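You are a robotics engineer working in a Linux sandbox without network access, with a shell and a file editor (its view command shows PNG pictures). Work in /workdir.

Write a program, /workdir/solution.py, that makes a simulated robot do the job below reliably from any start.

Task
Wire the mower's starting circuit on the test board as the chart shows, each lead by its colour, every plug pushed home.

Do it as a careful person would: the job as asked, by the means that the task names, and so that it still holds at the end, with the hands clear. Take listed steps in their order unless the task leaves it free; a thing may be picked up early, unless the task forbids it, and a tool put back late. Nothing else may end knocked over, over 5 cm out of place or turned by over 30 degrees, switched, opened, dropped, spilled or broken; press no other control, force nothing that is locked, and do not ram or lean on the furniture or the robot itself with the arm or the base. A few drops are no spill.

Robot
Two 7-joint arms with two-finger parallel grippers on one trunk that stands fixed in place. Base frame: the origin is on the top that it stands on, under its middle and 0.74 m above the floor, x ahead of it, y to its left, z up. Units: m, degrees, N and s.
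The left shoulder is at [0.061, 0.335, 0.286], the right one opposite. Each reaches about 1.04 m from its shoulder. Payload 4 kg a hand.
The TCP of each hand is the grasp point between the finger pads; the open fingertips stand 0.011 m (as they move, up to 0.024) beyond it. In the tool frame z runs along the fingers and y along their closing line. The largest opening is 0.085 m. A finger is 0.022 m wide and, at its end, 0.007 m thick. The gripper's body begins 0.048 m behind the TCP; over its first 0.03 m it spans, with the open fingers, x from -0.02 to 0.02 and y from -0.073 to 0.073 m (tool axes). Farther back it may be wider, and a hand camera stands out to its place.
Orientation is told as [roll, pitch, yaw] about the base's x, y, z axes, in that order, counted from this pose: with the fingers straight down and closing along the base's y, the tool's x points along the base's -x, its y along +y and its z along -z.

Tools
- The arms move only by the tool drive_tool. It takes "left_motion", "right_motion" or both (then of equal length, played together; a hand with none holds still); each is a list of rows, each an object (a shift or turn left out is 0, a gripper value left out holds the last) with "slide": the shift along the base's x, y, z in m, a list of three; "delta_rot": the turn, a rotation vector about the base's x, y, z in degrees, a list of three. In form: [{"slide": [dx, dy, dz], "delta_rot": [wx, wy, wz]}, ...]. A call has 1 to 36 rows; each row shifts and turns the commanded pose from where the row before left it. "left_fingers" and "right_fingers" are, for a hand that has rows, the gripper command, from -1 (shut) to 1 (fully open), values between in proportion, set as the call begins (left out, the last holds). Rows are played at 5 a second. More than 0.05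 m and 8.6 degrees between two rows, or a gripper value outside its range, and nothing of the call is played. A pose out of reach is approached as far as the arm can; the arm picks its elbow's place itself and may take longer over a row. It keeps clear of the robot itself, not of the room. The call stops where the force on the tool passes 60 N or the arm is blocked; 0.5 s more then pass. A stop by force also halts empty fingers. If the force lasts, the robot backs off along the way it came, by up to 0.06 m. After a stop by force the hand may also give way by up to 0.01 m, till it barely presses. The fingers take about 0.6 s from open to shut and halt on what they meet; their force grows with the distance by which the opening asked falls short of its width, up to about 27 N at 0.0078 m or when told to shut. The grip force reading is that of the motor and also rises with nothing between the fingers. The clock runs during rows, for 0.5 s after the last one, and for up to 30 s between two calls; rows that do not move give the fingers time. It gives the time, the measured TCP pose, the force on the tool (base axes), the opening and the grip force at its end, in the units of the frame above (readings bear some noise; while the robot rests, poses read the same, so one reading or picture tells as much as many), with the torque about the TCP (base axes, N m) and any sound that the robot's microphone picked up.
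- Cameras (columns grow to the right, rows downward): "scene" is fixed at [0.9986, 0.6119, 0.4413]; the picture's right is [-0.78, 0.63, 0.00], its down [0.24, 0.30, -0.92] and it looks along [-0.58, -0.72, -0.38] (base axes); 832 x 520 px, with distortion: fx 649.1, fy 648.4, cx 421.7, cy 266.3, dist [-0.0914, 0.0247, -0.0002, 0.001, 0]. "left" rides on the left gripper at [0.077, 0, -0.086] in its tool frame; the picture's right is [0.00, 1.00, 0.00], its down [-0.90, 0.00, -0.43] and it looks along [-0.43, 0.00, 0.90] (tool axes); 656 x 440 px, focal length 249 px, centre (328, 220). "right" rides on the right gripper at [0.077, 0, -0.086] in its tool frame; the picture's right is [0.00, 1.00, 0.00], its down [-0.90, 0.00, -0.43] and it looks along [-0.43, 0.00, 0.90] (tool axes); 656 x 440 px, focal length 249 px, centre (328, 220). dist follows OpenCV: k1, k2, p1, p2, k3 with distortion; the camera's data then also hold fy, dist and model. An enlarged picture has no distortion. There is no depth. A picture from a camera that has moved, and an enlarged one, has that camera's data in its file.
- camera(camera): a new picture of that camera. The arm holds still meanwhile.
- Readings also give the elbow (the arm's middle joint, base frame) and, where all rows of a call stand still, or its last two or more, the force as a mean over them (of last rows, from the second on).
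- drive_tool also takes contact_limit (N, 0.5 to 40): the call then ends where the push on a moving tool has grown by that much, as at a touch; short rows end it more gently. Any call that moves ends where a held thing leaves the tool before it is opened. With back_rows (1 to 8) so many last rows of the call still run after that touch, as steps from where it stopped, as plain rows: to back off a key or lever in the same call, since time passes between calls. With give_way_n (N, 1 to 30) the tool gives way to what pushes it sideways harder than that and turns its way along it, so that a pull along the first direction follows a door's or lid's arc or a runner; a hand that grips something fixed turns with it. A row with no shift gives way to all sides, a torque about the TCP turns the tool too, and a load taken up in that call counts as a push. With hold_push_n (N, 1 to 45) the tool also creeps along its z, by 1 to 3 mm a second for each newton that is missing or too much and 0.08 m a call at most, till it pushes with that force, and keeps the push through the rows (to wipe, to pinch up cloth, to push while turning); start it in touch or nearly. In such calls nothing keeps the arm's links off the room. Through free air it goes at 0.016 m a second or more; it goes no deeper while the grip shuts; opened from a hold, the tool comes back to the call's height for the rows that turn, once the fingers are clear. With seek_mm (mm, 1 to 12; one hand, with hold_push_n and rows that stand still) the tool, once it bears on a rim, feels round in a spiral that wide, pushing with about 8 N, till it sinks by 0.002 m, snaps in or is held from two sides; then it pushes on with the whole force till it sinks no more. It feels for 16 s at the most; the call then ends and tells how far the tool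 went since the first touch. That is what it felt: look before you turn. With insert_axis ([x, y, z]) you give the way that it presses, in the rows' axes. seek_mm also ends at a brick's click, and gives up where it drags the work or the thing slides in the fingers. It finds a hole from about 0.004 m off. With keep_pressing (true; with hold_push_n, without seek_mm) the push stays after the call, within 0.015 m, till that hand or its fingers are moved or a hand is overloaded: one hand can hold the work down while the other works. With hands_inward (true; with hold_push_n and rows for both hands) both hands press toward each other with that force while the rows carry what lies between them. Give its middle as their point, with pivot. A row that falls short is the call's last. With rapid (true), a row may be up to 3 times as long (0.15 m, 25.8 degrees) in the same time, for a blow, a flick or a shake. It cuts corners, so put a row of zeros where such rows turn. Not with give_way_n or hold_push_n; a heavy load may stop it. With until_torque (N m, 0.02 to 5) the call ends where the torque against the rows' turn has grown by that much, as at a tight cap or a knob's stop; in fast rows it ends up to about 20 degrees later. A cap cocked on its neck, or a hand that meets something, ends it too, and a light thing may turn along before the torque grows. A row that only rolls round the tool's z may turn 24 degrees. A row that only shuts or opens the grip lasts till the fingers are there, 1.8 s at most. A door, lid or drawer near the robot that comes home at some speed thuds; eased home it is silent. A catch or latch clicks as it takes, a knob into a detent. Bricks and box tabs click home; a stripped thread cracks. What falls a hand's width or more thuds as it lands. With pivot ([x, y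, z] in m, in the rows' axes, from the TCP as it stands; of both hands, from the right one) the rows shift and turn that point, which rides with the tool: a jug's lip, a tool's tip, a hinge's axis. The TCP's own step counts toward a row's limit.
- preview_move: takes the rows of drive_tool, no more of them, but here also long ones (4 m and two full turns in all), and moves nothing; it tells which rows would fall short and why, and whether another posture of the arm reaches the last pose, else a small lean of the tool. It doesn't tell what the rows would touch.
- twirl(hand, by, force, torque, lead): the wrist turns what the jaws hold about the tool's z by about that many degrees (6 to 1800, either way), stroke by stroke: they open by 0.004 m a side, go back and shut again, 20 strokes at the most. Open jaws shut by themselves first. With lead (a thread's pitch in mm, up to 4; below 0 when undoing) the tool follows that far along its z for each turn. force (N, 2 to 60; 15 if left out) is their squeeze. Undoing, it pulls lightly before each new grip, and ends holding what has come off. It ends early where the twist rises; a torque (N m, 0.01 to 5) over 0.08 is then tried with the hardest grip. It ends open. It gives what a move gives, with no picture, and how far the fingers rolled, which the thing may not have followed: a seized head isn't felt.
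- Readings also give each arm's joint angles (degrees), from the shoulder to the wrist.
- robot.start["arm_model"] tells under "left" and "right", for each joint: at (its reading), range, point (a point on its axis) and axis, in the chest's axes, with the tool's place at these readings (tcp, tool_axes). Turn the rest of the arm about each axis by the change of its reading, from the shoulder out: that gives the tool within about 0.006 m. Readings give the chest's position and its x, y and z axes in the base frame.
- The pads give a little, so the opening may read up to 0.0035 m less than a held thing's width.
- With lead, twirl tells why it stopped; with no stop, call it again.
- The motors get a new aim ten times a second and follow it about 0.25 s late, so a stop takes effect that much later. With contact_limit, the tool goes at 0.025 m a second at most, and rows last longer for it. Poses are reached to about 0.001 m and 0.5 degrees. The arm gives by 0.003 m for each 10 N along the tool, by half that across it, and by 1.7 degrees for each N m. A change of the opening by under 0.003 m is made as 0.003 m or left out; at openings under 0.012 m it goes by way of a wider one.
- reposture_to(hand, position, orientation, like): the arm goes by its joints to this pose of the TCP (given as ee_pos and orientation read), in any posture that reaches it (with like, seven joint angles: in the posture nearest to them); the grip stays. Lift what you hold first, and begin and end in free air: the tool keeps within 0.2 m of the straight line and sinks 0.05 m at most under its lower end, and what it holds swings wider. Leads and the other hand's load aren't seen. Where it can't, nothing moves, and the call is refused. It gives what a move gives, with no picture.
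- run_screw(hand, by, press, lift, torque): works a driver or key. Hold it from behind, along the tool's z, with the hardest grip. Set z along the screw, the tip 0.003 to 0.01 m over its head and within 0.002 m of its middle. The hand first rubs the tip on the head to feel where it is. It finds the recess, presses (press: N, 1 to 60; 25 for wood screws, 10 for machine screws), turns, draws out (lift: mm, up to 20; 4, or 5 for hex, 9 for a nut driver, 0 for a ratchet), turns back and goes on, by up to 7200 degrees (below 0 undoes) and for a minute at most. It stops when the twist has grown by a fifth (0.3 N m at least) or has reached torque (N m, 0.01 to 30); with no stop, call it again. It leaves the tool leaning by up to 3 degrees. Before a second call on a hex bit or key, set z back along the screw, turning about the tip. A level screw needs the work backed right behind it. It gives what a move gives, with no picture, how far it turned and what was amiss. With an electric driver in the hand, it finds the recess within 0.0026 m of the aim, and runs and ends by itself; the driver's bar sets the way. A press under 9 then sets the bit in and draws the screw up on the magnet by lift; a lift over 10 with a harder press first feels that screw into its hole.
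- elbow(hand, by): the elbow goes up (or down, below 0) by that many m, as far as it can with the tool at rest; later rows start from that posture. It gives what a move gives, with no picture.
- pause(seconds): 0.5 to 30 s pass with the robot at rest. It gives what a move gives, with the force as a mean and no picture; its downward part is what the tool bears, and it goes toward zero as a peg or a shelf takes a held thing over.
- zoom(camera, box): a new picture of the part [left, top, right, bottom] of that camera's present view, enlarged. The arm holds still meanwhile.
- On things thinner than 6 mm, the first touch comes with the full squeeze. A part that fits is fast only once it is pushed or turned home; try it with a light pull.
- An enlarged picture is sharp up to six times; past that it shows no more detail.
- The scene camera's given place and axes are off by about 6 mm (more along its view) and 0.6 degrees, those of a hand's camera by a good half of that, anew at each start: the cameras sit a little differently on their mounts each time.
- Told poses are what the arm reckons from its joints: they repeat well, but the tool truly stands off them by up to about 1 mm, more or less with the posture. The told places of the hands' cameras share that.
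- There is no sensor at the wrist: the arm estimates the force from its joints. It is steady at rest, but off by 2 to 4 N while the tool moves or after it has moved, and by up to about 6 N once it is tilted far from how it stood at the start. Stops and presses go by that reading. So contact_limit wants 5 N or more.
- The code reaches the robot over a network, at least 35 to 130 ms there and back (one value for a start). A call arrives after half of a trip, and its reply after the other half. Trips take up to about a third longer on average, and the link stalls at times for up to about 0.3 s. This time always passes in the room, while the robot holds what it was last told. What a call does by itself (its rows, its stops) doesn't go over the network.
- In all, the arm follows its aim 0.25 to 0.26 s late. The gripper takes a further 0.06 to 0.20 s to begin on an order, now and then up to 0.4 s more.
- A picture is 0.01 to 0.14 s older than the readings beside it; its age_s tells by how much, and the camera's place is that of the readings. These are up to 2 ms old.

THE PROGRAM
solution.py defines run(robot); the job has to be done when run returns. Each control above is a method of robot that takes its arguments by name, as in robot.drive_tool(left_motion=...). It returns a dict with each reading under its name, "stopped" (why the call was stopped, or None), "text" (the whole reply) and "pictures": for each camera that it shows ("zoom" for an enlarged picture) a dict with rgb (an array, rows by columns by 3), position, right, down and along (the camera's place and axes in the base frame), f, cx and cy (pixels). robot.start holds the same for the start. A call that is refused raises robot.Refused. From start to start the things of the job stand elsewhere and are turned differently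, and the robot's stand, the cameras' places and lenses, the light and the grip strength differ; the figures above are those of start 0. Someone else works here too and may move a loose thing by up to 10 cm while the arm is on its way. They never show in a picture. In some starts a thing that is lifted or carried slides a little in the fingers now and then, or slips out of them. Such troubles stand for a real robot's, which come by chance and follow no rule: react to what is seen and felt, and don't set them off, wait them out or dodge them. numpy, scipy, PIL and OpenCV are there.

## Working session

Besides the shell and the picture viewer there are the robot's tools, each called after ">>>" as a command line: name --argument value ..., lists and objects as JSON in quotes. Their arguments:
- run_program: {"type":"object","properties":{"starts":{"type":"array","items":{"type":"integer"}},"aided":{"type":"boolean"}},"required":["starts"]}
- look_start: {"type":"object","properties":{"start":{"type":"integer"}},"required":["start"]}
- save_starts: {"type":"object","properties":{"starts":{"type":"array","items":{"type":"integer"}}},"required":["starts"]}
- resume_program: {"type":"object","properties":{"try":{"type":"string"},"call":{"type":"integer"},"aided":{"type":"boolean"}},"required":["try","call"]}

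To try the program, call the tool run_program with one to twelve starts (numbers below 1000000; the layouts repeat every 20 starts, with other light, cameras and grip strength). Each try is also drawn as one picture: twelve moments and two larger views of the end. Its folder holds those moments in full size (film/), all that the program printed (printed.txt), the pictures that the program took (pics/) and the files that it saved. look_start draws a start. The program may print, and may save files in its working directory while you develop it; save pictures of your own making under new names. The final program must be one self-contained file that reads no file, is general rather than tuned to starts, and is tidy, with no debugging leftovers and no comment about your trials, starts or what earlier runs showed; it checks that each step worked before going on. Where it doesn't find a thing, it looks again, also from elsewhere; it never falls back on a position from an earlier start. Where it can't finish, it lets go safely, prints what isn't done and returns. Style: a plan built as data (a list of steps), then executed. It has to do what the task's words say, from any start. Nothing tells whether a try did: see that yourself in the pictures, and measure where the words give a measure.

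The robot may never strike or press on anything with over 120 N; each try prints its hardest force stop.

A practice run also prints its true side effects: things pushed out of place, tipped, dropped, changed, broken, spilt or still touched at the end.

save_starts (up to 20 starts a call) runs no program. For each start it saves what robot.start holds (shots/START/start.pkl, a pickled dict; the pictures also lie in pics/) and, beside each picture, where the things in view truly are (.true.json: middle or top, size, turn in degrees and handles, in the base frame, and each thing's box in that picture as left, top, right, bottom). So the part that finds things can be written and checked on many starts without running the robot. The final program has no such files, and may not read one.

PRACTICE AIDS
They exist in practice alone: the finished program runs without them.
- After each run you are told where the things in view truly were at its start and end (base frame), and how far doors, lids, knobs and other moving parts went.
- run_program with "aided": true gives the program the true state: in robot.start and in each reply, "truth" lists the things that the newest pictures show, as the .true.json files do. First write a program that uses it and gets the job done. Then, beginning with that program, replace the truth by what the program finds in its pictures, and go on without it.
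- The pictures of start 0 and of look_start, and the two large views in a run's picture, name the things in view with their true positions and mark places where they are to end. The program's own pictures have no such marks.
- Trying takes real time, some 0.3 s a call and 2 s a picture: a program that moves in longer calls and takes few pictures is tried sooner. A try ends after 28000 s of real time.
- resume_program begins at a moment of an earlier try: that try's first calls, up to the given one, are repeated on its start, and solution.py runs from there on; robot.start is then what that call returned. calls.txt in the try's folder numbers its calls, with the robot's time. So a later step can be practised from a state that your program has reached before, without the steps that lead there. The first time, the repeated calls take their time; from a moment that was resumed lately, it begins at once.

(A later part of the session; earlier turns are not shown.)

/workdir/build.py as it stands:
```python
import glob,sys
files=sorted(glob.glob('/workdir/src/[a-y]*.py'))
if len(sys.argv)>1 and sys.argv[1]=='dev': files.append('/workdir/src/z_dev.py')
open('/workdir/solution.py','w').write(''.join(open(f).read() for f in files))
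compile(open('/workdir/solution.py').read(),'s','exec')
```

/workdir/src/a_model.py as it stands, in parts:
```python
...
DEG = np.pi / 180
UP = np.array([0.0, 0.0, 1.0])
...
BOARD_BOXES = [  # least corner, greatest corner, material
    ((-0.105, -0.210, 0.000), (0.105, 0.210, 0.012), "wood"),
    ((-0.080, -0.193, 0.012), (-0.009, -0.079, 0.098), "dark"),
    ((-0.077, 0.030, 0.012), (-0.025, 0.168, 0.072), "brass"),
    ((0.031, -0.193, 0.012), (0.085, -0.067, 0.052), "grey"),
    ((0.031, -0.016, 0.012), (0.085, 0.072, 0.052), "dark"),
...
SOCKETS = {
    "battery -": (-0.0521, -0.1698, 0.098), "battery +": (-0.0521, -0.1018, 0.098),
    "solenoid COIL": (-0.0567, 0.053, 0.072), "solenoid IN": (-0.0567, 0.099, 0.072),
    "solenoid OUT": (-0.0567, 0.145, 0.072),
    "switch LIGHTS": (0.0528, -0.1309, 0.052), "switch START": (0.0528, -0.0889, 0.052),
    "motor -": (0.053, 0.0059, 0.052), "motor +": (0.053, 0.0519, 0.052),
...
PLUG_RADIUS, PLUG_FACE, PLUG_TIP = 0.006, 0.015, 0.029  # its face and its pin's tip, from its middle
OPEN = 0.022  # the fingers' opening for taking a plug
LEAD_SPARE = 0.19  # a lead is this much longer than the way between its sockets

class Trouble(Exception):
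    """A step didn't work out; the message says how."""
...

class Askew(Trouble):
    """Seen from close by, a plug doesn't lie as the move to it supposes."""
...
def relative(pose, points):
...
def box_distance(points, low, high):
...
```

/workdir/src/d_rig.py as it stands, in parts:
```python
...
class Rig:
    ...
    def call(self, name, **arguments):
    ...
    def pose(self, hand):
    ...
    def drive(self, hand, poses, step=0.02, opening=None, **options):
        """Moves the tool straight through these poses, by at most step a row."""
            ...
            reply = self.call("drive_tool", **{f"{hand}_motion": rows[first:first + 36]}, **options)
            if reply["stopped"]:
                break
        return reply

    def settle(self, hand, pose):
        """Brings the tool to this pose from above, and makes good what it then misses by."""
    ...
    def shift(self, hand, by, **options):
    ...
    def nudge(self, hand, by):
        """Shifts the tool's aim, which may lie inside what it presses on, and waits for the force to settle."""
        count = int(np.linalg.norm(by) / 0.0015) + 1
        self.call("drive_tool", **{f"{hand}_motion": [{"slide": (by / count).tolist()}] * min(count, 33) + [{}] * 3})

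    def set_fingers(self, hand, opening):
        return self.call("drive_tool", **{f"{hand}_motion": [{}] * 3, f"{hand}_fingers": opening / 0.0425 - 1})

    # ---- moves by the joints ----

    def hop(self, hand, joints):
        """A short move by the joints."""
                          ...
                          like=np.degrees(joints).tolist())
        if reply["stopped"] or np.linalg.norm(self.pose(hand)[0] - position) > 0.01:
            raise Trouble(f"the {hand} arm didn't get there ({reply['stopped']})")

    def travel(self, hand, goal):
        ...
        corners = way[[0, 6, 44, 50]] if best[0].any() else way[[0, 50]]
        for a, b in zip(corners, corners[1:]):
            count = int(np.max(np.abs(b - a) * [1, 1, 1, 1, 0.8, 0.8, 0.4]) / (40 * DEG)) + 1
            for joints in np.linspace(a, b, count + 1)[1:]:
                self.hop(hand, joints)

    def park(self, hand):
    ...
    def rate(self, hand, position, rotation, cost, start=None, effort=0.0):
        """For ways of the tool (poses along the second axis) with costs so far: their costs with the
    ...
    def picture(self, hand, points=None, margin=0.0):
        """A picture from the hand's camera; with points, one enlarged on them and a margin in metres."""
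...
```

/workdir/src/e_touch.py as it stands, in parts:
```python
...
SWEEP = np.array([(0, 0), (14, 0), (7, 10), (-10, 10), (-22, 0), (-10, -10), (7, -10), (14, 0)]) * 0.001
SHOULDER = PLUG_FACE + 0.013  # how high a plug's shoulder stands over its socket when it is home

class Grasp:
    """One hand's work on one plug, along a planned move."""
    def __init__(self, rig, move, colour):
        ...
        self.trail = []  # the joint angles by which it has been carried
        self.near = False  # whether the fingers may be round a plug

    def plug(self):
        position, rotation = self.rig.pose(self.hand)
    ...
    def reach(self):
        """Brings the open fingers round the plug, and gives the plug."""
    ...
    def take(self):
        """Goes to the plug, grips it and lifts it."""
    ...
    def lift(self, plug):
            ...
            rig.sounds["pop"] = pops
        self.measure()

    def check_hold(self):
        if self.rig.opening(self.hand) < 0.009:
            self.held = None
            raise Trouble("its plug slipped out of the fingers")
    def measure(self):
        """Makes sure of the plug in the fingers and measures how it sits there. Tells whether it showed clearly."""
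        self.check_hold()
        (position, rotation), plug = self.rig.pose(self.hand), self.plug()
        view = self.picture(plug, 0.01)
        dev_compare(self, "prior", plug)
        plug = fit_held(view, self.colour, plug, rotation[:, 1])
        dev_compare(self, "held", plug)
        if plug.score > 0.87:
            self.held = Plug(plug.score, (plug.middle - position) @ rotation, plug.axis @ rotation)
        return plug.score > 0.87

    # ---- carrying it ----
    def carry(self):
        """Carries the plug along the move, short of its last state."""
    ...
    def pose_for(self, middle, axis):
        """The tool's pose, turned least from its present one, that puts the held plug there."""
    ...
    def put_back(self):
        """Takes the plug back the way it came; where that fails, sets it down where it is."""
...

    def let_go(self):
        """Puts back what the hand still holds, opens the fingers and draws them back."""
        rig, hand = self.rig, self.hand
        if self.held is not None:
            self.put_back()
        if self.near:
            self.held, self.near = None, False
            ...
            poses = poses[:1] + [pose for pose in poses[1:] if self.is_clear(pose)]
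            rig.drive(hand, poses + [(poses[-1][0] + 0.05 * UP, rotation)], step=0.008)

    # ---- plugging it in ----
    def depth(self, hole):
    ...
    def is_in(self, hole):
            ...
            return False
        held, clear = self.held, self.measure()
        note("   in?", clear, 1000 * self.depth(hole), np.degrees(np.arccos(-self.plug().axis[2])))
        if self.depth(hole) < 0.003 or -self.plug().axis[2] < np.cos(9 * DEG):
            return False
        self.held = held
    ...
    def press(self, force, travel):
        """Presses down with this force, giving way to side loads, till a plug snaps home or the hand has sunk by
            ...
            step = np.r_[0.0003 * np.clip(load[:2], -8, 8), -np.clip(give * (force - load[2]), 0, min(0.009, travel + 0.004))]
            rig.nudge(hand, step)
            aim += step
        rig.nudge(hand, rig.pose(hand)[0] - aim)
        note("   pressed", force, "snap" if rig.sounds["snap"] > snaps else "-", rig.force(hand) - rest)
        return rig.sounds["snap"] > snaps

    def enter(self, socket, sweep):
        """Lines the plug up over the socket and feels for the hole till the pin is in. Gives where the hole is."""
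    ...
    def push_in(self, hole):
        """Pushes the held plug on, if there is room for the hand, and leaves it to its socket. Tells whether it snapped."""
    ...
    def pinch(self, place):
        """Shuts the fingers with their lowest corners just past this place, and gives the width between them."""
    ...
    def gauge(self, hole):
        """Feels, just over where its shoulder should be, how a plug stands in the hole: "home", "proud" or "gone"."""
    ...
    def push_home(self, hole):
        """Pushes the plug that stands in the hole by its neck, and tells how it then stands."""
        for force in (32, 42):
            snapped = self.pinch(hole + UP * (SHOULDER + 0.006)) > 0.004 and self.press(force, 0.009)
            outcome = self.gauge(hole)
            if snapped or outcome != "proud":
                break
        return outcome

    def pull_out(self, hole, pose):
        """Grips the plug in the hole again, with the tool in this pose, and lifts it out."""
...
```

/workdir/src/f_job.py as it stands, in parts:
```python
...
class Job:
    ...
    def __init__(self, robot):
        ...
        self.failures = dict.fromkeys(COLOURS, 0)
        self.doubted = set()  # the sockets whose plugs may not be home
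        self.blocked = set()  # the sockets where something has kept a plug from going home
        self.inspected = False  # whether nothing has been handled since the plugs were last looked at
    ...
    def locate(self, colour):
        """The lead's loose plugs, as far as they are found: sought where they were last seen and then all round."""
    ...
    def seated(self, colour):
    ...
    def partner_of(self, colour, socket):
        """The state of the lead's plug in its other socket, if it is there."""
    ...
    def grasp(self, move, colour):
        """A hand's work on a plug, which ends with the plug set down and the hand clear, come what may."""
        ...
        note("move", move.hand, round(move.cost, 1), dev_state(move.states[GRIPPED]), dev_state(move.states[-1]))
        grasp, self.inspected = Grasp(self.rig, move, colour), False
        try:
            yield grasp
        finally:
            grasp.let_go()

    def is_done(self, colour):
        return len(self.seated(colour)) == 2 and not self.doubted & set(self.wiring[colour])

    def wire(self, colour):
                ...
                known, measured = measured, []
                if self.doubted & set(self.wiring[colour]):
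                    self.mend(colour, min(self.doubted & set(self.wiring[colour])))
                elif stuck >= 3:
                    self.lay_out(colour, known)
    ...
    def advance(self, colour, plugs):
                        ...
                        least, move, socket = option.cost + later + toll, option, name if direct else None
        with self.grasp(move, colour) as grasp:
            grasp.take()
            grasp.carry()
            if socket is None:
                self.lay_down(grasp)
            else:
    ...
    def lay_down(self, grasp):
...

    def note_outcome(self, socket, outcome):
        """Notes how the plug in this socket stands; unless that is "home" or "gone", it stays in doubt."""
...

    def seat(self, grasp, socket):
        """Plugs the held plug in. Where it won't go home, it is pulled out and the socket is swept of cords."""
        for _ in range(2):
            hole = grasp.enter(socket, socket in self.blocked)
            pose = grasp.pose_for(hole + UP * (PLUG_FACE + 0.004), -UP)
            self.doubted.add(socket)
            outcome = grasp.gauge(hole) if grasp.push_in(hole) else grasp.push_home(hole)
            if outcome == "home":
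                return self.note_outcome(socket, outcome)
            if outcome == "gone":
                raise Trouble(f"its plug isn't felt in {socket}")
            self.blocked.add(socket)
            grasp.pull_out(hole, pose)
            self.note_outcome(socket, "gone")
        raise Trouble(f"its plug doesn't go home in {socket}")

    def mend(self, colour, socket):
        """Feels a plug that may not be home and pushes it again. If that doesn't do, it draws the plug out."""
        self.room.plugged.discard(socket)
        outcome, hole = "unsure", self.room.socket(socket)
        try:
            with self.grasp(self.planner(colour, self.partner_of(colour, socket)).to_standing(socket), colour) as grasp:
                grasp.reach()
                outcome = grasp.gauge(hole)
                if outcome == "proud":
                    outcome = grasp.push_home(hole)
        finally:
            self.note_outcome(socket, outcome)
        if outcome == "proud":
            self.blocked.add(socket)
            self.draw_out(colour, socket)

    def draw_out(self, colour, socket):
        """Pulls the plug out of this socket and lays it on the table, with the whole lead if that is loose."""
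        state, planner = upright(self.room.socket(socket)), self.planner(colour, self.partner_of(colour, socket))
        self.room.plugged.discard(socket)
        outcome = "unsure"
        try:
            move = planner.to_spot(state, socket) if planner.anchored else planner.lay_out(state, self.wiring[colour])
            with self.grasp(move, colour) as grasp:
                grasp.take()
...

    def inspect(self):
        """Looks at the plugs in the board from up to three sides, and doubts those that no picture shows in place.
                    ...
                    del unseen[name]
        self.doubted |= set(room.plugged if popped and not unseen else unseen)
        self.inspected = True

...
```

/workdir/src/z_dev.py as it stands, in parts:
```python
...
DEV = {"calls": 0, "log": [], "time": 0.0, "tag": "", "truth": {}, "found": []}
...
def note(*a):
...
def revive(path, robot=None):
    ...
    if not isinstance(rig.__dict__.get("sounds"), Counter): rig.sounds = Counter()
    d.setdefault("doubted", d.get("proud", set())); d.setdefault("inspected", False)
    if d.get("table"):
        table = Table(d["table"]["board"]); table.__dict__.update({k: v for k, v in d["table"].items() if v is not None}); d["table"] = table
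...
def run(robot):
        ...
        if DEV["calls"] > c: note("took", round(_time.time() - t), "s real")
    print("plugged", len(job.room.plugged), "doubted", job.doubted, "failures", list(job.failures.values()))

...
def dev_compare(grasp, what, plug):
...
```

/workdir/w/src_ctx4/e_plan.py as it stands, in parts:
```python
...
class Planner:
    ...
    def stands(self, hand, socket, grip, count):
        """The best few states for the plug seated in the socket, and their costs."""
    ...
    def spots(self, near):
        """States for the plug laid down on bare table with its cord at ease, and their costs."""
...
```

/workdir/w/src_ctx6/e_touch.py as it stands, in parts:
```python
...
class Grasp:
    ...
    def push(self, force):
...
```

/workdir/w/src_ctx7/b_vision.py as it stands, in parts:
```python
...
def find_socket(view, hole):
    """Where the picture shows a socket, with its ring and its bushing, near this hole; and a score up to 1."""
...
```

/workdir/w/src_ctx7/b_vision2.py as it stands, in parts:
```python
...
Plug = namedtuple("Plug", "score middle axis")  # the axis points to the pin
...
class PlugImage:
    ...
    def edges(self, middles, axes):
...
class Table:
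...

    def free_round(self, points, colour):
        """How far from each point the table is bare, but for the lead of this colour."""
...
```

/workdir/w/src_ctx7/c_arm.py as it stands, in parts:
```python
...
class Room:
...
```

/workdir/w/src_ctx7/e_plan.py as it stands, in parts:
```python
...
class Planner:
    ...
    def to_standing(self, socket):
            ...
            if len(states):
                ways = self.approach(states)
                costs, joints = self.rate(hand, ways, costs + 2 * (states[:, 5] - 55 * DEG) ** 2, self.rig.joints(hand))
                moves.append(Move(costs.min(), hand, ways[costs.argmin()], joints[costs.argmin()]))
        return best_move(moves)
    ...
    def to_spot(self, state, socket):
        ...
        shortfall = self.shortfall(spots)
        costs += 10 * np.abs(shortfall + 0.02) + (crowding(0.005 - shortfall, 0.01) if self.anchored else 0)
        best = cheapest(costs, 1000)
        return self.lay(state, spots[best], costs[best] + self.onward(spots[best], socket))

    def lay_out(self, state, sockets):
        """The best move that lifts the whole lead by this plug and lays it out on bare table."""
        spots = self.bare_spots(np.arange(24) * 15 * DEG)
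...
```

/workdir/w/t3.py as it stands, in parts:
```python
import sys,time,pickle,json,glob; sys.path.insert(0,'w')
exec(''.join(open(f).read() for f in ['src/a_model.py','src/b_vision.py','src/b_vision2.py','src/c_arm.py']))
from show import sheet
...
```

```bash
cd /workdir; cp -r src w/src_ctx8; python3 - <<'E'
import re
def sub(f,a,b,n=1):
    s=open(f).read(); assert s.count(a)==n,(f,a,s.count(a)); open(f,'w').write(s.replace(a,b))
# ---- rig
f='src/d_rig.py'
sub(f,'''        """Shifts the tool's aim, which may lie inside what it presses on, and waits for the force to settle."""
        count = int(np.linalg.norm(by) / 0.0015) + 1
        self.call("drive_tool", **{f"{hand}_motion": [{"slide": (by / count).tolist()}] * min(count, 33) + [{}] * 3})
''','''        """Shifts the tool's aim, which may lie inside what it presses on, and waits for the force to settle.
        Tells whether the arm was stopped, which puts its aim back where the tool is."""
        count = min(int(np.linalg.norm(by) / 0.0015) + 1, 33)
        rows = [{"slide": (by / count).tolist()}] * count + [{}] * 3
        return bool(self.call("drive_tool", **{f"{hand}_motion": rows})["stopped"])
''')
sub(f,'''    # ---- moves by the joints ----
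''','''    def shake_off(self, hand):
        """Turns the fingers down and opens them wide, so that a lead that has caught on them slides off."""
        position, rotation = self.pose(hand)
        down = Rotation.align_vectors(-UP, rotation[:, 2])[0].as_matrix() @ rotation
        for height in (0.0, 0.03, 0.06, 0.1):
            place = position + (rotation - down) @ FINGERTIP + height * UP
            if place[2] > 0.08 and self.room.hand_cost(hand, place, down, hand_balls(WIDE)) < 0.5:
                self.drive(hand, [(position + height * UP, rotation)], contact_limit=12)
                self.drive(hand, [(place, down)], contact_limit=12)
                self.set_fingers(hand, WIDE)
                break
        self.shift(hand, 0.06 * UP, contact_limit=12)
        self.set_fingers(hand, OPEN)

    # ---- moves by the joints ----
''')
sub(f,'''        for a, b in zip(corners, corners[1:]):
            count = int(np.max(np.abs(b - a) * [1, 1, 1, 1, 0.8, 0.8, 0.4]) / (40 * DEG)) + 1
            for joints in np.linspace(a, b, count + 1)[1:]:
                self.hop(hand, joints)
''','''        stops = [start]
        for a, b in zip(corners, corners[1:]):
            count = int(np.max(np.abs(b - a) * [1, 1, 1, 1, 0.8, 0.8, 0.4]) / (40 * DEG)) + 1
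            stops += list(np.linspace(a, b, count + 1)[1:])
        for last, joints in zip(stops, stops[1:]):
            try:
                self.hop(hand, joints)
            except Held:
                self.hop(hand, last)
                self.shake_off(hand)
                raise
''')
sub(f,'''        if reply["stopped"] or np.linalg.norm(self.pose(hand)[0] - position) > 0.01:
            raise Trouble(f"the {hand} arm didn't get there ({reply['stopped']})")
''','''        if reply["stopped"]:
            raise Snagged(f"the {hand} arm was held up on its way")
        if np.linalg.norm(self.pose(hand)[0] - position) > 0.01:
            raise Trouble(f"the {hand} arm didn't get there")
''')
sub(f,'except Held:','except Snagged:')
f='src/a_model.py'
sub(f,'''OPEN = 0.022  # the fingers' opening for taking a plug
''','''OPEN, WIDE = 0.022, 0.085  # the fingers' opening for taking a plug, and their widest
''')
sub(f,'''class Askew(''','''class Snagged(Trouble):
    """Something has stopped an arm."""


class Askew(''')
# ---- table
f='src/b_vision2.py'
s=open(f).read(); i=s.index('    def free_round(')
s=s[:i]+'''    def joined(self, free):
        """The parts of this free area that reach to the board."""
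        _, parts = cv2.connectedComponents(cv2.erode(free.astype(np.uint8), np.ones((3, 3))))
        beside_board = np.unique(parts[box_distance(relative(self.board, self.points), *BOARD_BOXES[0][:2]) < 0.06])
        return np.isin(parts, beside_board[beside_board > 0])

    def depth_in(self, area, points):
        """How far inside this area of the map each point lies."""
        cells = (relative(self.board, points)[..., :2] + self.CORNER) / self.STEP
        return map_coordinates(distance_transform_edt(np.pad(area, 1)), np.moveaxis(cells, -1, 0) + 1, order=1) * self.STEP

    def free_round(self, points, colour):
        """How far from each point the table is bare, but for the lead of this colour."""
        return self.depth_in(self.joined(self.bare | self.leads[colour]), points) + self.STEP

    def inland(self, points):
        """How far each point lies from the table's edges."""
        hull = cv2.convexHull(cv2.findNonZero(self.joined(self.bare).astype(np.uint8)))
        return self.depth_in(cv2.fillConvexPoly(np.zeros(self.bare.shape, np.uint8), hull, 1), points)
'''
open(f,'w').write(s)
f='src/e_plan.py'
sub(f,'''        costs += 10 * np.abs(shortfall + 0.02) + (crowding(0.005 - shortfall, 0.01) if self.anchored else 0)
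''','''        costs += 10 * np.abs(shortfall + 0.02)
        if self.anchored:
            costs += crowding(0.005 - shortfall, 0.01)
        else:  # a loose lead swings round with its plug, and mustn't swing off the table
            costs += 15 * crowding(self.table.inland(spots[:, :3]) - 0.04, 0.08)
''')
sub(f,'''                ways = self.approach(states)
                costs, joints = self.rate(hand, ways, costs + 2 * (states[:, 5] - 55 * DEG) ** 2, self.rig.joints(hand))
''','''                ways, reach = self.approach(states), np.linalg.norm(states[0, :3] - self.rig.arms[hand].shoulder)
                costs += 2 * (states[:, 5] - 55 * DEG) ** 2 + 10 * max(reach - 0.7, 0)  # a stretched arm pushes weakly
                costs, joints = self.rate(hand, ways, costs, self.rig.joints(hand))
''')
# ---- touch
f='src/e_touch.py'
sub(f,'''        self.near = False  # whether the fingers may be round a plug
''','''        self.near = False  # whether the fingers may be round a plug
        self.weak = False  # whether the arm has given out in pushing
''')
sub(f,'''        """Makes sure of the plug in the fingers and measures how it sits there. Tells whether it showed clearly."""
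        self.check_hold()
        (position, rotation), plug = self.rig.pose(self.hand), self.plug()
        view = self.picture(plug, 0.01)
        dev_compare(self, "prior", plug)
        plug = fit_held(view, self.colour, plug, rotation[:, 1])
        dev_compare(self, "held", plug)
        if plug.score > 0.87:
            self.held = Plug(plug.score, (plug.middle - position) @ rotation, plug.axis @ rotation)
        return plug.score > 0.87
''','''        """Makes sure of the plug in the fingers and measures how it sits there. Gives the picture."""
        self.check_hold()
        (position, rotation), expected = self.rig.pose(self.hand), self.plug()
        view = self.picture(expected, 0.01)
        dev_compare(self, "prior", expected)
        plug = fit_held(view, self.colour, expected, rotation[:, 1])
        dev_compare(self, "held", plug)
        dev_average(self, view, expected, plug)
        if plug.score > (0.87 if plug.axis @ expected.axis > np.cos(4 * DEG) else CLEAR):
            self.held = Plug(plug.score, (plug.middle - position) @ rotation, plug.axis @ rotation)
        return view
''')
sub(f,'''SHOULDER = ''','''CLEAR = 0.95  # the least score of a held plug that is believed however it sits
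SHOULDER = ''')
sub(f,'''    def let_go(self):
        """Puts back what the hand still holds, opens the fingers and draws them back."""
        rig, hand = self.rig, self.hand
        if self.held is not None:
            self.put_back()
''','''    def let_go(self, upset):
        """Puts back what the hand still holds, opens the fingers and draws them back. After an upset, or if the lead
        seems to have caught on them, it shakes them free."""
        rig, hand, pops = self.rig, self.hand, self.rig.sounds["pop"]
        if self.held is not None:
            self.put_back()
''')
sub(f,'''            rig.drive(hand, poses + [(poses[-1][0] + 0.05 * UP, rotation)], step=0.008)
''','''            stopped = rig.drive(hand, poses + [(poses[-1][0] + 0.05 * UP, rotation)], step=0.005, contact_limit=7)["stopped"]
            if upset or stopped or rig.sounds["pop"] > pops:
                note("SHAKE", upset, stopped)
                rig.shake_off(hand)
''')
sub(f,'''        held, clear = self.held, self.measure()
        note("   in?", clear, 1000 * self.depth(hole), np.degrees(np.arccos(-self.plug().axis[2])))
        if self.depth(hole) < 0.003 or -self.plug().axis[2] < np.cos(9 * DEG):
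''','''        held, bare = self.held, find_socket(self.measure(), hole)[1] > 0.66
        note("   in?", not bare, 1000 * self.depth(hole), np.degrees(np.arccos(-self.plug().axis[2])))
        if bare or self.depth(hole) < 0.003 or -self.plug().axis[2] < np.cos(9 * DEG):
''')
sub(f,'''            rig.nudge(hand, step)
            aim += step
''','''            aim += step
            if rig.nudge(hand, step):
                aim, self.weak = rig.pose(hand)[0], True
                break
''')
sub(f,'''            self.measure()
        raise Trouble(f"the hole of {socket} wasn't found")
''','''            self.measure()
            if count >= 4 and self.held.score < CLEAR:  # the plug may have turned in the fingers unseen
                break
        raise Trouble(f"the hole of {socket} wasn't found")
''')
sub(f,'''        """Pushes the plug that stands in the hole by its neck, and tells how it then stands."""
        for force in (32, 42):
            snapped = self.pinch(hole + UP * (SHOULDER + 0.006)) > 0.004 and self.press(force, 0.009)
            outcome = self.gauge(hole)
            if snapped or outcome != "proud":
                break
        return outcome
''','''        """Pushes the plug that stands in the hole by its neck, and tells how it then stands. It isn't home without a snap."""
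        for force in (32, 42):
            if self.pinch(hole + UP * (SHOULDER + 0.006)) < 0.003:
                return "gone"
            if self.press(force, 0.009):
                return self.gauge(hole)
            if self.weak:
                break
        return "proud"
''')
# ---- job
f='src/f_job.py'
sub(f,'''        self.doubted = set()  # the sockets whose plugs may not be home
''','''        self.layouts = Counter()  # how often each lead has been laid out anew
        self.outcomes = dict.fromkeys(SOCKETS, "gone")  # how each socket's plug stands: "home", "proud", "unsure" or "gone"
''')
sub(f,'''        grasp, self.inspected = Grasp(self.rig, move, colour), False
        try:
            yield grasp
        finally:
            grasp.let_go()

    def is_done(self, colour):
        return len(self.seated(colour)) == 2 and not self.doubted & set(self.wiring[colour])
''','''        grasp, upset, self.inspected = Grasp(self.rig, move, colour), True, False
        try:
            yield grasp
            upset = False
        finally:
            grasp.let_go(upset)

    def record(self, socket, outcome):
        self.outcomes[socket] = outcome
        (self.room.plugged.discard if outcome == "gone" else self.room.plugged.add)(socket)

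    def is_done(self, colour):
        return all(self.outcomes[name] == "home" for name in self.wiring[colour])
''')
sub(f,'''                if self.doubted & set(self.wiring[colour]):
                    self.mend(colour, min(self.doubted & set(self.wiring[colour])))
''','''                doubted = [name for name in self.wiring[colour] if self.outcomes[name] in ("proud", "unsure")]
                if doubted:
                    self.mend(colour, doubted[0])
''')
sub(f,'''        with self.grasp(move, colour) as grasp:
            grasp.take()
            grasp.carry()
            if socket is None:
''','''        if least > 12 + 6 * self.layouts[colour] and not self.seated(colour):
            self.lay_out(colour, plugs)
            return False
        with self.grasp(move, colour) as grasp:
            grasp.take()
            grasp.carry()
            if socket is None:
''')
s=open(f).read(); i=s.index('    def note_outcome('); j=s.index('    def inspect(')
s=s[:i]+'''    def seat(self, grasp, socket):
        """Plugs the held plug in. Where it won't go home, it is pulled out and the socket is swept of cords;
        where the arm is too weak, it is left for another push."""
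        for _ in range(2):
            hole = grasp.enter(socket, socket in self.blocked)
            pose, self.outcomes[socket] = grasp.pose_for(hole + UP * (PLUG_FACE + 0.004), -UP), "proud"
            outcome = "home" if grasp.push_in(hole) else grasp.push_home(hole)
            dev_scan(grasp, hole)
            if outcome == "gone":
                raise Trouble(f"its plug isn't felt in {socket}")
            if outcome == "home" or grasp.weak:
                return self.record(socket, outcome)
            self.blocked.add(socket)
            grasp.pull_out(hole, pose)
            self.record(socket, "gone")
        raise Trouble(f"its plug doesn't go home in {socket}")

    def mend(self, colour, socket):
        """Feels a plug that may not be home and pushes it again. If that doesn't do, it draws the plug out."""
        self.room.plugged.discard(socket)
        outcome, hole = self.outcomes[socket], self.room.socket(socket)
        try:
            with self.grasp(self.planner(colour, self.partner_of(colour, socket)).to_standing(socket), colour) as grasp:
                grasp.reach()
                if outcome == "unsure":
                    outcome = grasp.gauge(hole)
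                if outcome == "proud":
                    outcome = grasp.push_home(hole)
        finally:
            self.record(socket, outcome)
        if outcome == "proud":
            self.blocked.add(socket)
            self.draw_out(colour, socket)

    def draw_out(self, colour, socket):
        """Pulls the plug out of this socket and lays it on the table, with the whole lead if that is loose."""
        state, planner = upright(self.room.socket(socket)), self.planner(colour, self.partner_of(colour, socket))
        self.room.plugged.discard(socket)
        outcome = self.outcomes[socket].replace("home", "unsure")
        try:
            move = planner.to_spot(state, socket) if planner.anchored else planner.lay_out(state, self.wiring[colour])
            with self.grasp(move, colour) as grasp:
                grasp.take()
                outcome = "gone"
                grasp.carry()
                self.lay_down(grasp)
        finally:
            self.record(socket, outcome)

    def lay_out(self, colour, known):
        """Lifts the whole lead by a plug that can be reached and lays it out on bare table."""
        self.layouts[colour] += 1
        for socket in self.seated(colour):
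            return self.draw_out(colour, socket)
        plugs, planner = known or self.locate(colour), self.planner(colour, None)
        with self.grasp(best_move(planner.lay_out(state_of(plug), self.wiring[colour]) for plug in plugs), colour) as grasp:
            grasp.take()
            grasp.carry()
            self.lay_down(grasp)

'''+s[j:]
open(f,'w').write(s)
sub(f,'''        self.doubted |= set(room.plugged if popped and not unseen else unseen)
''','''        for name in room.plugged if popped and not unseen else unseen:
            self.outcomes[name] = self.outcomes[name].replace("home", "unsure")
''')
# ---- dev
f='src/z_dev.py'
sub(f,'''    d.setdefault("doubted", d.get("proud", set())); d.setdefault("inspected", False)
''','''    d.setdefault("layouts", Counter())
    if "outcomes" not in d:
        d["outcomes"] = {n: "unsure" if n in d.get("doubted", ()) else "home" if n in rig.room.plugged else "gone" for n in SOCKETS}
    d.setdefault("inspected", False); d.setdefault("blocked", set())
''')
sub(f,'"doubted", job.doubted,','"doubted", {k: v for k, v in job.outcomes.items() if v in ("proud", "unsure")},')
open(f,'a').write('''

def dev_average(grasp, view, expected, plug):
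    if plug.score < 0.99 and DEV["truth"]:
        views = [view] + [grasp.picture(expected, 0.01) for _ in range(2)]
        mean = copy.copy(view); mean.rgb = np.mean([v.rgb for v in views], 0)
        dev_compare(grasp, f"mean(noise {np.std(views[1].rgb - views[2].rgb):.1f})", fit_held(mean, grasp.colour, expected, grasp.rig.pose(grasp.hand)[1][:, 1]))


def dev_scan(grasp, hole):
    if os.path.exists("/workdir/scan.txt"):
        widths = []
        for h in (2, 1, 0, -1, -2, -3, -4):
            widths.append(round(1000 * grasp.pinch(hole + UP * (SHOULDER + h / 1000)), 1))
            if widths[-1] > 10.5: break
        R = grasp.rig.pose(grasp.hand)[1]
        note("SCAN", grasp.hand, round(float(np.degrees(np.arcsin(-R[2, 2])))), round(float(np.sign(R[2, 0]))), widths)
''')
E
grep -n "doubted\|note_outcome" src/*.py; python3 build.py dev; python3 - <<'E'
import sys; sys.path.insert(0,'/workdir/w')
from dev import *
_,job=revive('/workdir/runs/023_start402/state_258.pkl')
t=job.table; pts=t.points[::1,::1]
a=t.inland(pts); b=t.free_round(pts,'blue')
cv2.imwrite('/workdir/w/a.png',cv2.resize(np.vstack([np.dstack([t.bare*100,(a>0.04)*150,(a>0.12)*255]),np.dstack([b*2000]*3)]).clip(0,255).astype(np.uint8),None,fx=1.5,fy=1.5))
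E
```

```text
src/f_job.py:229:                doubted = [name for name in self.wiring[colour] if self.outcomes[name] in ("proud", "unsure")]
src/f_job.py:230:                if doubted:
src/f_job.py:231:                    self.mend(colour, doubted[0])
src/z_dev.py:87:        d["outcomes"] = {n: "unsure" if n in d.get("doubted", ()) else "home" if n in rig.room.plugged else "gone" for n in SOCKETS}
src/z_dev.py:122:    print("plugged", len(job.room.plugged), "doubted", {k: v for k, v in job.outcomes.items() if v in ("proud", "unsure")}, "failures", list(job.failures.values()))
```

View /workdir/w/a.png

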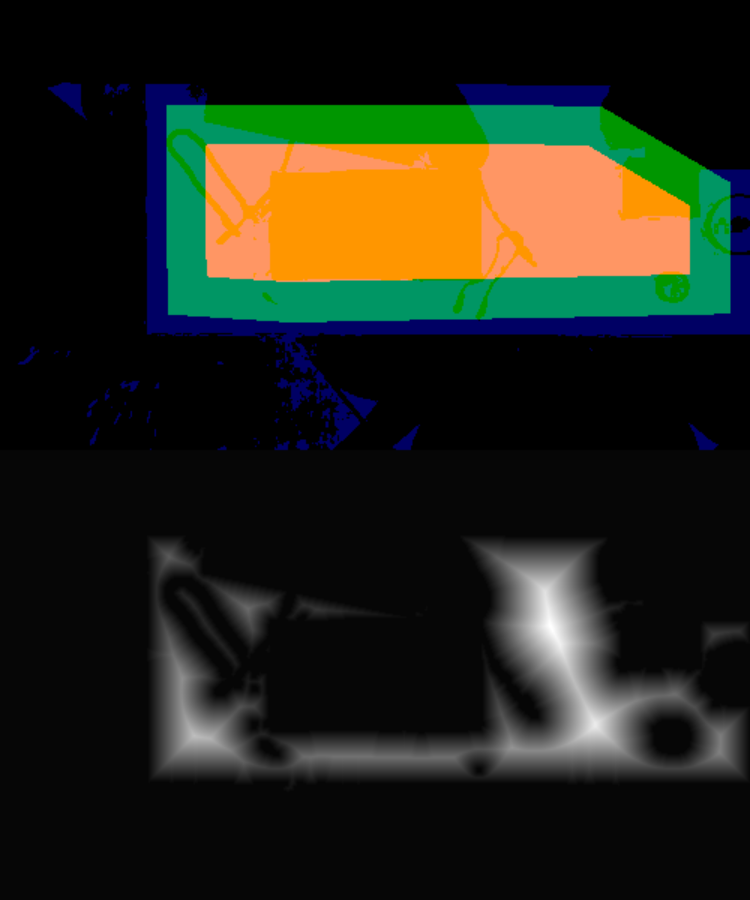

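```bash
cd /workdir; python3 - <<'E'
def sub(f,a,b,n=1):
    s=open(f).read(); assert s.count(a)==n,(f,a,s.count(a)); open(f,'w').write(s.replace(a,b))
sub('src/b_vision2.py','''        hull = cv2.convexHull(cv2.findNonZero(self.joined(self.bare).astype(np.uint8)))
''','''        top = self.joined(cv2.morphologyEx(self.bare.astype(np.uint8), cv2.MORPH_OPEN, np.ones((9, 9))))
        hull = cv2.convexHull(cv2.findNonZero(top.astype(np.uint8)))
''')
E
python3 build.py dev; touch scan.txt; ls runs/023_start401/state*; echo /workdir/runs/023_start401/state_408.pkl > resume.txt; sed -n '405,411p' runs/023_start401/calls.txt | cut -c1-150
```

```text
runs/023_start401/state_0.pkl
runs/023_start401/state_122.pkl
runs/023_start401/state_17.pkl
runs/023_start401/state_171.pkl
runs/023_start401/state_2.pkl
runs/023_start401/state_215.pkl
runs/023_start401/state_233.pkl
runs/023_start401/state_280.pkl
runs/023_start401/state_31.pkl
runs/023_start401/state_328.pkl
runs/023_start401/state_367.pkl
runs/023_start401/state_408.pkl
runs/023_start401/state_474.pkl
runs/023_start401/state_49.pkl
runs/023_start401/state_499.pkl
runs/023_start401/state_500.pkl
runs/023_start401/state_76.pkl
runs/023_start401/state_9.pkl
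405 693.7 s drive_tool
406 695.1 s drive_tool
407 699.3 s drive_tool
408 699.3 s camera
409 701.5 s reposture_to
410 703.4 s reposture_to
411 703.5 s camera
```

>>> resume_program --try "023_start401" --call 408 --aided true

```text
start 401: the program ran to its end; ended at 860 s after 98 calls; force stops 0; side effects: none; picture: runs/024_start401/film.png
truly, at the start (base frame, m): red lead middle [0.375, -0.521, 0.003]; red plug middle [0.5, -0.513, 0.006], turned 104.0 degrees; red plug middle [0.488, -0.467, 0.006], turned 104.0 degrees; blue lead middle [0.386, 0.201, 0.003]; blue plug middle [0.488, 0.173, 0.006], turned 88.0 degrees; blue plug middle [0.49, 0.221, 0.006], turned 87.0 degrees; black lead middle [0.307, -0.372, 0.003]; black plug middle [0.419, -0.428, 0.006], turned 75.0 degrees; black plug middle [0.432, -0.382, 0.006], turned 75.0 degrees; yellow lead middle [0.393, 0.296, 0.003]; yellow plug middle [0.513, 0.283, 0.006], turned 95.0 degrees; yellow plug middle [0.508, 0.331, 0.006], turned 95.0 degrees; wiring chart middle [0.189, -0.024, 0.133], turned 90.0 degrees
truly, at the end (base frame, m): red lead middle [0.313, -0.101, 0.159]; red plug middle [0.361, -0.201, 0.109], turned 159.0 degrees; red plug middle [0.356, 0.0, 0.083], turned -165.0 degrees; blue lead middle [0.425, 0.028, 0.154]; blue plug middle [0.356, 0.046, 0.083], turned 72.0 degrees; blue plug middle [0.466, -0.047, 0.063], turned 98.0 degrees; black lead middle [0.387, -0.218, 0.127]; black plug middle [0.466, -0.094, 0.067], turned 27.0 degrees; black plug middle [0.361, -0.269, 0.109], turned 47.0 degrees; yellow lead middle [0.425, -0.073, 0.078]; yellow plug middle [0.356, -0.046, 0.083], turned 71.0 degrees; yellow plug middle [0.466, -0.188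, 0.063], turned 179.0 degrees
All four leads are wired as the chart shows.
plugged 8 doubted {} failures [0, 0, 0, 0]
```

```bash
cd /workdir; cut -c1-170 runs/024_start401/notes.txt | grep -v settle | head -90
```

```text
[408 t0] == wire the black lead
[413 t703]    found black TRUE 0.76 0.8 0.54 [-0.026, -0.296, 0.006] -48 1.6
[414 t703]    found black FALSE 0.57 0.57 0.35 [-0.088, -0.224, 0.006] 130 104.2
[415 t703]    found black FALSE 0.53 0.44 0.17 [-0.076, -0.211, 0.018] 172 103.8
[415 t703]    option motor - True 0 3.7 left
[415 t703] move left 3.7 [0.387, -0.395, 0.006, -41.0, -1.0, 37.0, 180.0, 0.0] [0.466, -0.093, 0.074, 30.0, 90.0, 37.0, 180.0, 0.0]
[425 t728] close [0.7, 0.67] 0.49 [ 0.76   -1.4133 -0.1592]
[425 t728]    lying 0.49 err(along,y,w) [ 1.1  0.6 -1.4] tilt 87.8 true tilt 87 yaw -124.0 z 0.007
[427 t734]    gap mm 0.1747
[430 t738]    prior 0.49 err(along,y,w) [ 0.3 -0.2 -1.1] tilt 87.8 true tilt 87 yaw -116.0 z 0.046
[430 t738]    held 1.07 err(along,y,w) [ 2.4 -0.  -1.2] tilt 87.3 true tilt 87 yaw -116.0 z 0.046
[439 t750]    prior 1.07 err(along,y,w) [ 2.1  0.3 -0.8] tilt 0.2 true tilt 1 yaw 18.0 z 0.091
[439 t750]    held 1.08 err(along,y,w) [ 1.7  0.2 -0.6] tilt 0.6 true tilt 1 yaw 18.0 z 0.091
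[440 t750] socket 0.38 [ 0.4111 -0.1617 -0.0693]
[444 t757] peck [0. 0. 0.] depth 5.629
[444 t757]       load [0. 0. 0.] [0. 0. 0.] 0.0116
[445 t759]       load [-0.2  0.9  2.7] [ 0.   0.  -4.2] 0.0116
[446 t761]    pressed 10 - [-0.2  0.6  1.5]
[447 t761]    prior 1.08 err(along,y,w) [ 1.9 -0.3 -0.3] tilt 0.5 true tilt 1 yaw 18.0 z 0.069
[447 t761]    held 1.07 err(along,y,w) [ 2.2 -0.3 -0.4] tilt 0.6 true tilt 1 yaw 18.0 z 0.069
[447 t761]    in? True 10.13 0.5787
[447 t761]       load [0. 0. 0.] [0. 0. 0.] 0.0116
[448 t764]       load [-0.5  1.7  9.7] [ 0.5  0.1 -1.8] 0.0116
[449 t766]       load [-1.   2.3 12.1] [ 0.7  0.3 -9.3] 0.0116
[450 t768]    pressed 22 - [-0.5  0.6 -0.5]
[455 t776]    pinch 0.0068
[455 t776]       load [0. 0. 0.] [0. 0. 0.] 0.0068
[456 t779]       load [-1.6  2.2 12.4] [ 0.5 -0.9 -0.2] 0.0068
[457 t781]       load [-1.5  2.5 25.2] [ 0.9 -1.1 -1.1] 0.0068
[458 t783]       load [-1.8  1.6 29.2] [ 0.5 -1.1 -3.5] 0.0072
[459 t785]       load [-1.5  1.9 31.5] [ 0.4 -1.1 -3.9] 0.0072
[460 t786]       load [-1.9  0.9 30. ] [-1.  -1.6 -5.1] 0.0075
[461 t790]    pressed 32 snap [-0.4  1.1  3.1]
[466 t796]    pinch 0.0072
[469 t800]    pinch 0.0072
[472 t804]    pinch 0.0072
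[477 t810]    pinch 0.012
[477 t810] SCAN left 36 1 [7.2, 7.2, 12.0]
[480 t817] SEATED motor - [ 0. -1.  4.]
[480 t817] took 175 s real
[480 t817] == inspect the plugs
[487 t832] inspect solenoid COIL 0.59 [-0.6  0.   0.8] socket 0.05 true [-0. -0.  0.]
[488 t832] inspect switch START 0.62 [0.6 1.2 2.5] socket 0.19 true [ 1. -0.  0.]
[489 t832] inspect battery + 0.63 [0.5 0.7 1.5] socket 0.26 true [ 0. -0.  0.]
[490 t832] inspect solenoid IN 0.55 [-0.8  0.   0.5] socket 0.23 true [-0. -0.  0.]
[491 t832] inspect solenoid OUT 0.65 [-0.8 -0.1  0.1] socket 0.19 true [-0. -0.  0.]
[492 t832] inspect motor + 0.67 [-0.2 -0.3  2.4] socket 0.2 true [0. 0. 0.]
[493 t832] inspect battery - 0.33 [-0.4  0.9 -0.9] socket 0.2 true [ 1. -0.  0.]
[494 t832] inspect motor - 0.58 [-0.9 -0.6  0. ] socket 0.18 true [ 0. -1.  4.]
[500 t846] inspect battery - 0.33 [ 1.  -1.2 -1.6] socket 0.29 true [ 1. -0.  0.]
[505 t856] inspect battery - 0.54 [-0.   0.2 -1.3] socket 0.21 true [ 1. -0.  0.]
[505 t856] took 37 s real
[505 t856] == park the hands
[506 t860] took 2 s real
[506 t860] == report
```

>>> run_program --starts '[413,414,415,416,418,419]' --aided true

```text
start 413: the program ran to its end; ended at 1094 s after 664 calls; force stops 0; side effects: none; picture: runs/025_start413/film.png
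truly, at the start (base frame, m): red lead middle [0.345, -0.458, 0.003]; red plug middle [0.451, -0.525, 0.006], turned 68.0 degrees; red plug middle [0.469, -0.48, 0.006], turned 68.0 degrees; blue lead middle [0.309, 0.27, 0.003]; blue plug middle [0.409, 0.234, 0.006], turned 83.0 degrees; blue plug middle [0.414, 0.281, 0.006], turned 83.0 degrees; black lead middle [0.4, -0.376, 0.003]; black plug middle [0.52, -0.414, 0.006], turned 83.0 degrees; black plug middle [0.525, -0.366, 0.006], turned 83.0 degrees; yellow lead middle [0.45, 0.386, 0.003]; yellow plug middle [0.529, 0.311, 0.006], turned 59.0 degrees; yellow plug middle [0.553, 0.352, 0.006], turned 59.0 degrees; wiring chart middle [0.183, 0.029, 0.133], turned 84.0 degrees
truly, at the end (base frame, m): red lead middle [0.322, -0.103, 0.12]; red plug middle [0.361, -0.201, 0.109], turned 62.0 degrees; red plug middle [0.356, 0.0, 0.083], turned -132.0 degrees; blue lead middle [0.403, -0.017, 0.148]; blue plug middle [0.466, -0.047, 0.063], turned -67.0 degrees; blue plug middle [0.356, 0.046, 0.083], turned 72.0 degrees; black lead middle [0.393, -0.211, 0.114]; black plug middle [0.466, -0.093, 0.063], turned 17.0 degrees; black plug middle [0.361, -0.269, 0.109], turned -16.0 degrees; yellow lead middle [0.416, -0.152, 0.105]; yellow plug middle [0.466, -0.188, 0.063], turned 121.0 degrees; yellow plug middle [0.356, -0.046, 0.083], turned -29.0 degrees; leaflet middle [0.093, 0.79, 0.133], turned 90.0 degrees
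All four leads are wired as the chart shows.
plugged 8 doubted {} failures [0, 0, 0, 0]

start 414: the program ran to its end; ended at 2123 s after 1237 calls; force stops 0; side effects: none; picture: runs/025_start414/film.png
truly, at the start (base frame, m): red lead middle [0.158, -0.863, 0.003]; red plug middle [0.272, -0.915, 0.006], turned 77.0 degrees; red plug middle [0.283, -0.868, 0.006], turned 77.0 degrees; blue lead middle [0.098, -0.168, 0.003]; blue plug middle [0.204, -0.163, 0.006], turned 106.0 degrees; blue plug middle [0.19, -0.117, 0.006], turned 106.0 degrees; black lead middle [0.246, -0.781, 0.003]; black plug middle [0.368, -0.806, 0.006], turned 89.0 degrees; black plug middle [0.369, -0.758, 0.006], turned 89.0 degrees; yellow lead middle [0.246, -0.144, 0.003]; yellow plug middle [0.364, -0.123, 0.006], turned 112.0 degrees; yellow plug middle [0.347, -0.078, 0.006], turned 112.0 degrees; rusty rewind spring middle [0.332, 0.09, 0.006], turned 90.0 degrees; yellow scrap tray middle [0.142, 0.06, 0.014], turned 90.0 degrees; wiring chart middle [-0.098, -0.599, 0.133], turned 88.0 degrees; rope reel middle [0.212, 0.21, 0.014], turned 90.0 degrees
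truly, at the end (base frame, m): red lead middle [0.111, -0.502, 0.133]; red plug middle [0.161, -0.601, 0.113], turned 103.0 degrees; red plug middle [0.156, -0.4, 0.083], turned -157.0 degrees; blue lead middle [0.194, -0.469, 0.059]; blue plug middle [0.266, -0.447, 0.063], turned 20.0 degrees; blue plug middle [0.268, -0.478, 0.061], turned 8.0 degrees; black lead middle [0.218, -0.627, 0.116]; black plug middle [0.266, -0.493, 0.063], turned 15.0 degrees; black plug middle [0.161, -0.669, 0.109], turned 117.0 degrees; yellow lead middle [0.167, -0.556, 0.102]; yellow plug middle [0.266, -0.588, 0.063], turned -41.0 degrees; yellow plug middle [0.156, -0.446, 0.083], turned -172.0 degrees; wiring chart middle [-0.098, -0.599, 0.133], turned 88.0 degrees
TROUBLE in wire the blue lead it took too many attempts
aborted in wire the blue lead
plugged 7 doubted {} failures [1, 0, 6, 0]

start 415: the program ran to its end; ended at 1431 s after 834 calls; force stops 0; side effects: none; picture: runs/025_start415/film.png
truly, at the start (base frame, m): red lead middle [0.105, -0.66, 0.003]; red plug middle [0.228, -0.682, 0.006], turned 91.0 degrees; red plug middle [0.227, -0.634, 0.006], turned 91.0 degrees; blue lead middle [0.242, -0.158, 0.003]; blue plug middle [0.35, -0.14, 0.006], turned 128.0 degrees; blue plug middle [0.321, -0.103, 0.006], turned 128.0 degrees; black lead middle [0.259, -0.737, 0.003]; black plug middle [0.377, -0.695, 0.006], turned 120.0 degrees; black plug middle [0.352, -0.654, 0.006], turned 120.0 degrees; yellow lead middle [0.179, -0.007, 0.003]; yellow plug middle [0.3, -0.004, 0.006], turned 103.0 degrees; yellow plug middle [0.289, 0.043, 0.006], turned 103.0 degrees; rusty rewind spring middle [0.332, 0.19, 0.006], turned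 90.0 degrees
truly, at the end (base frame, m): red lead middle [0.129, -0.397, 0.18]; red plug middle [0.156, -0.3, 0.083], turned 30.0 degrees; red plug middle [0.161, -0.501, 0.109], turned 124.0 degrees; blue lead middle [0.198, -0.28, 0.09]; blue plug middle [0.156, -0.254, 0.083], turned 111.0 degrees; blue plug middle [0.266, -0.347, 0.063], turned -126.0 degrees; black lead middle [0.199, -0.463, 0.172]; black plug middle [0.266, -0.393, 0.063], turned 31.0 degrees; black plug middle [0.161, -0.569, 0.109], turned 98.0 degrees; yellow lead middle [0.233, -0.394, 0.122]; yellow plug middle [0.156, -0.346, 0.083], turned 73.0 degrees; yellow plug middle [0.266, -0.488, 0.063], turned 178.0 degrees
All four leads are wired as the chart shows.
plugged 8 doubted {} failures [0, 0, 2, 1]

start 416: the program ran to its end; ended at 1038 s after 630 calls; force stops 0; side effects: tb red lead is still touched; picture: runs/025_start416/film.png
truly, at the start (base frame, m): red lead middle [0.1, -0.816, 0.003]; red plug middle [0.224, -0.827, 0.006], turned 96.0 degrees; red plug middle [0.219, -0.779, 0.006], turned 96.0 degrees; blue lead middle [0.25, -0.163, 0.003]; blue plug middle [0.356, -0.18, 0.006], turned 100.0 degrees; blue plug middle [0.347, -0.133, 0.006], turned 100.0 degrees; black lead middle [0.159, -0.652, 0.003]; black plug middle [0.277, -0.69, 0.006], turned 80.0 degrees; black plug middle [0.286, -0.643, 0.006], turned 80.0 degrees; yellow lead middle [0.2, -0.027, 0.003]; yellow plug middle [0.312, -0.07, 0.006], turned 80.0 degrees; yellow plug middle [0.32, -0.023, 0.006], turned 80.0 degrees; rusty rewind spring middle [0.332, 0.19, 0.006], turned 90.0 degrees; yellow scrap tray middle [0.142, 0.16, 0.014], turned 90.0 degrees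; wiring chart middle [-0.141, -0.439, 0.133], turned 90.0 degrees
truly, at the end (base frame, m): red lead middle [0.118, -0.4, 0.149]; red plug middle [0.161, -0.501, 0.109], turned 100.0 degrees; red plug middle [0.156, -0.3, 0.083], turned -106.0 degrees; blue lead middle [0.23, -0.281, 0.161]; blue plug middle [0.156, -0.254, 0.083], turned 15.0 degrees; blue plug middle [0.266, -0.347, 0.063], turned 35.0 degrees; black lead middle [0.21, -0.468, 0.174]; black plug middle [0.266, -0.393, 0.063], turned 15.0 degrees; black plug middle [0.161, -0.569, 0.109], turned 103.0 degrees; yellow lead middle [0.223, -0.379, 0.099]; yellow plug middle [0.156, -0.346, 0.083], turned 52.0 degrees; yellow plug middle [0.266, -0.488, 0.064], turned -149.0 degrees
All four leads are wired as the chart shows.
plugged 8 doubted {} failures [0, 0, 1, 0]

start 418: the program ran to its end; ended at 975 s after 612 calls; force stops 0; side effects: tb red lead is still touched; picture: runs/025_start418/film.png
truly, at the start (base frame, m): red lead middle [0.199, -0.845, 0.001]; red plug middle [0.32, -0.812, 0.006], turned 117.0 degrees; red plug middle [0.299, -0.77, 0.006], turned 117.0 degrees; blue lead middle [0.261, -0.095, 0.003]; blue plug middle [0.359, -0.136, 0.006], turned 81.0 degrees; blue plug middle [0.366, -0.088, 0.006], turned 81.0 degrees; black lead middle [0.202, -0.655, 0.003]; black plug middle [0.316, -0.704, 0.006], turned 74.0 degrees; black plug middle [0.329, -0.658, 0.006], turned 74.0 degrees; yellow lead middle [0.191, 0.058, 0.003]; yellow plug middle [0.291, 0.006, 0.006], turned 61.0 degrees; yellow plug middle [0.314, 0.048, 0.006], turned 61.0 degrees
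truly, at the end (base frame, m): red lead middle [0.12, -0.399, 0.156]; red plug middle [0.161, -0.501, 0.109], turned 99.0 degrees; red plug middle [0.156, -0.3, 0.083], turned -95.0 degrees; blue lead middle [0.215, -0.301, 0.153]; blue plug middle [0.156, -0.254, 0.083], turned 87.0 degrees; blue plug middle [0.266, -0.347, 0.063], turned -130.0 degrees; black lead middle [0.216, -0.472, 0.173]; black plug middle [0.266, -0.393, 0.063], turned 14.0 degrees; black plug middle [0.161, -0.569, 0.109], turned 102.0 degrees; yellow lead middle [0.187, -0.442, 0.144]; yellow plug middle [0.266, -0.488, 0.063], turned -19.0 degrees; yellow plug middle [0.156, -0.346, 0.083], turned 54.0 degrees
All four leads are wired as the chart shows.
plugged 8 doubted {} failures [0, 0, 0, 0]

start 419: the program ran to its end; ended at 1601 s after 953 calls; force stops 0; side effects: none; picture: runs/025_start419/film.png
truly, at the start (base frame, m): red lead middle [0.162, -0.872, 0.003]; red plug middle [0.279, -0.83, 0.006], turned 121.0 degrees; red plug middle [0.254, -0.788, 0.006], turned 120.0 degrees; blue lead middle [0.228, -0.197, 0.003]; blue plug middle [0.334, -0.184, 0.006], turned 113.0 degrees; blue plug middle [0.315, -0.14, 0.006], turned 113.0 degrees; black lead middle [0.226, -0.777, 0.003]; black plug middle [0.351, -0.788, 0.006], turned 96.0 degrees; black plug middle [0.346, -0.74, 0.006], turned 96.0 degrees; yellow lead middle [0.216, -0.021, 0.003]; yellow plug middle [0.332, -0.05, 0.006], turned 88.0 degrees; yellow plug middle [0.334, -0.003, 0.006], turned 88.0 degrees; rusty rewind spring middle [0.332, 0.14, 0.006], turned 90.0 degrees; yellow scrap tray middle [0.142, 0.11, 0.014], turned 90.0 degrees; rope reel middle [0.212, 0.26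, 0.014], turned 90.0 degrees
truly, at the end (base frame, m): red lead middle [0.109, -0.452, 0.142]; red plug middle [0.161, -0.551, 0.109], turned 121.0 degrees; red plug middle [0.156, -0.35, 0.083], turned -170.0 degrees; blue lead middle [0.207, -0.365, 0.154]; blue plug middle [0.156, -0.304, 0.083], turned 123.0 degrees; blue plug middle [0.266, -0.397, 0.063], turned -168.0 degrees; black lead middle [0.215, -0.561, 0.099]; black plug middle [0.266, -0.443, 0.063], turned -152.0 degrees; black plug middle [0.161, -0.619, 0.109], turned 70.0 degrees; yellow lead middle [0.263, -0.447, 0.094]; yellow plug middle [0.266, -0.538, 0.063], turned -70.0 degrees; yellow plug middle [0.156, -0.396, 0.084], turned 115.0 degrees
All four leads are wired as the chart shows.
plugged 8 doubted {} failures [2, 0, 0, 1]
```

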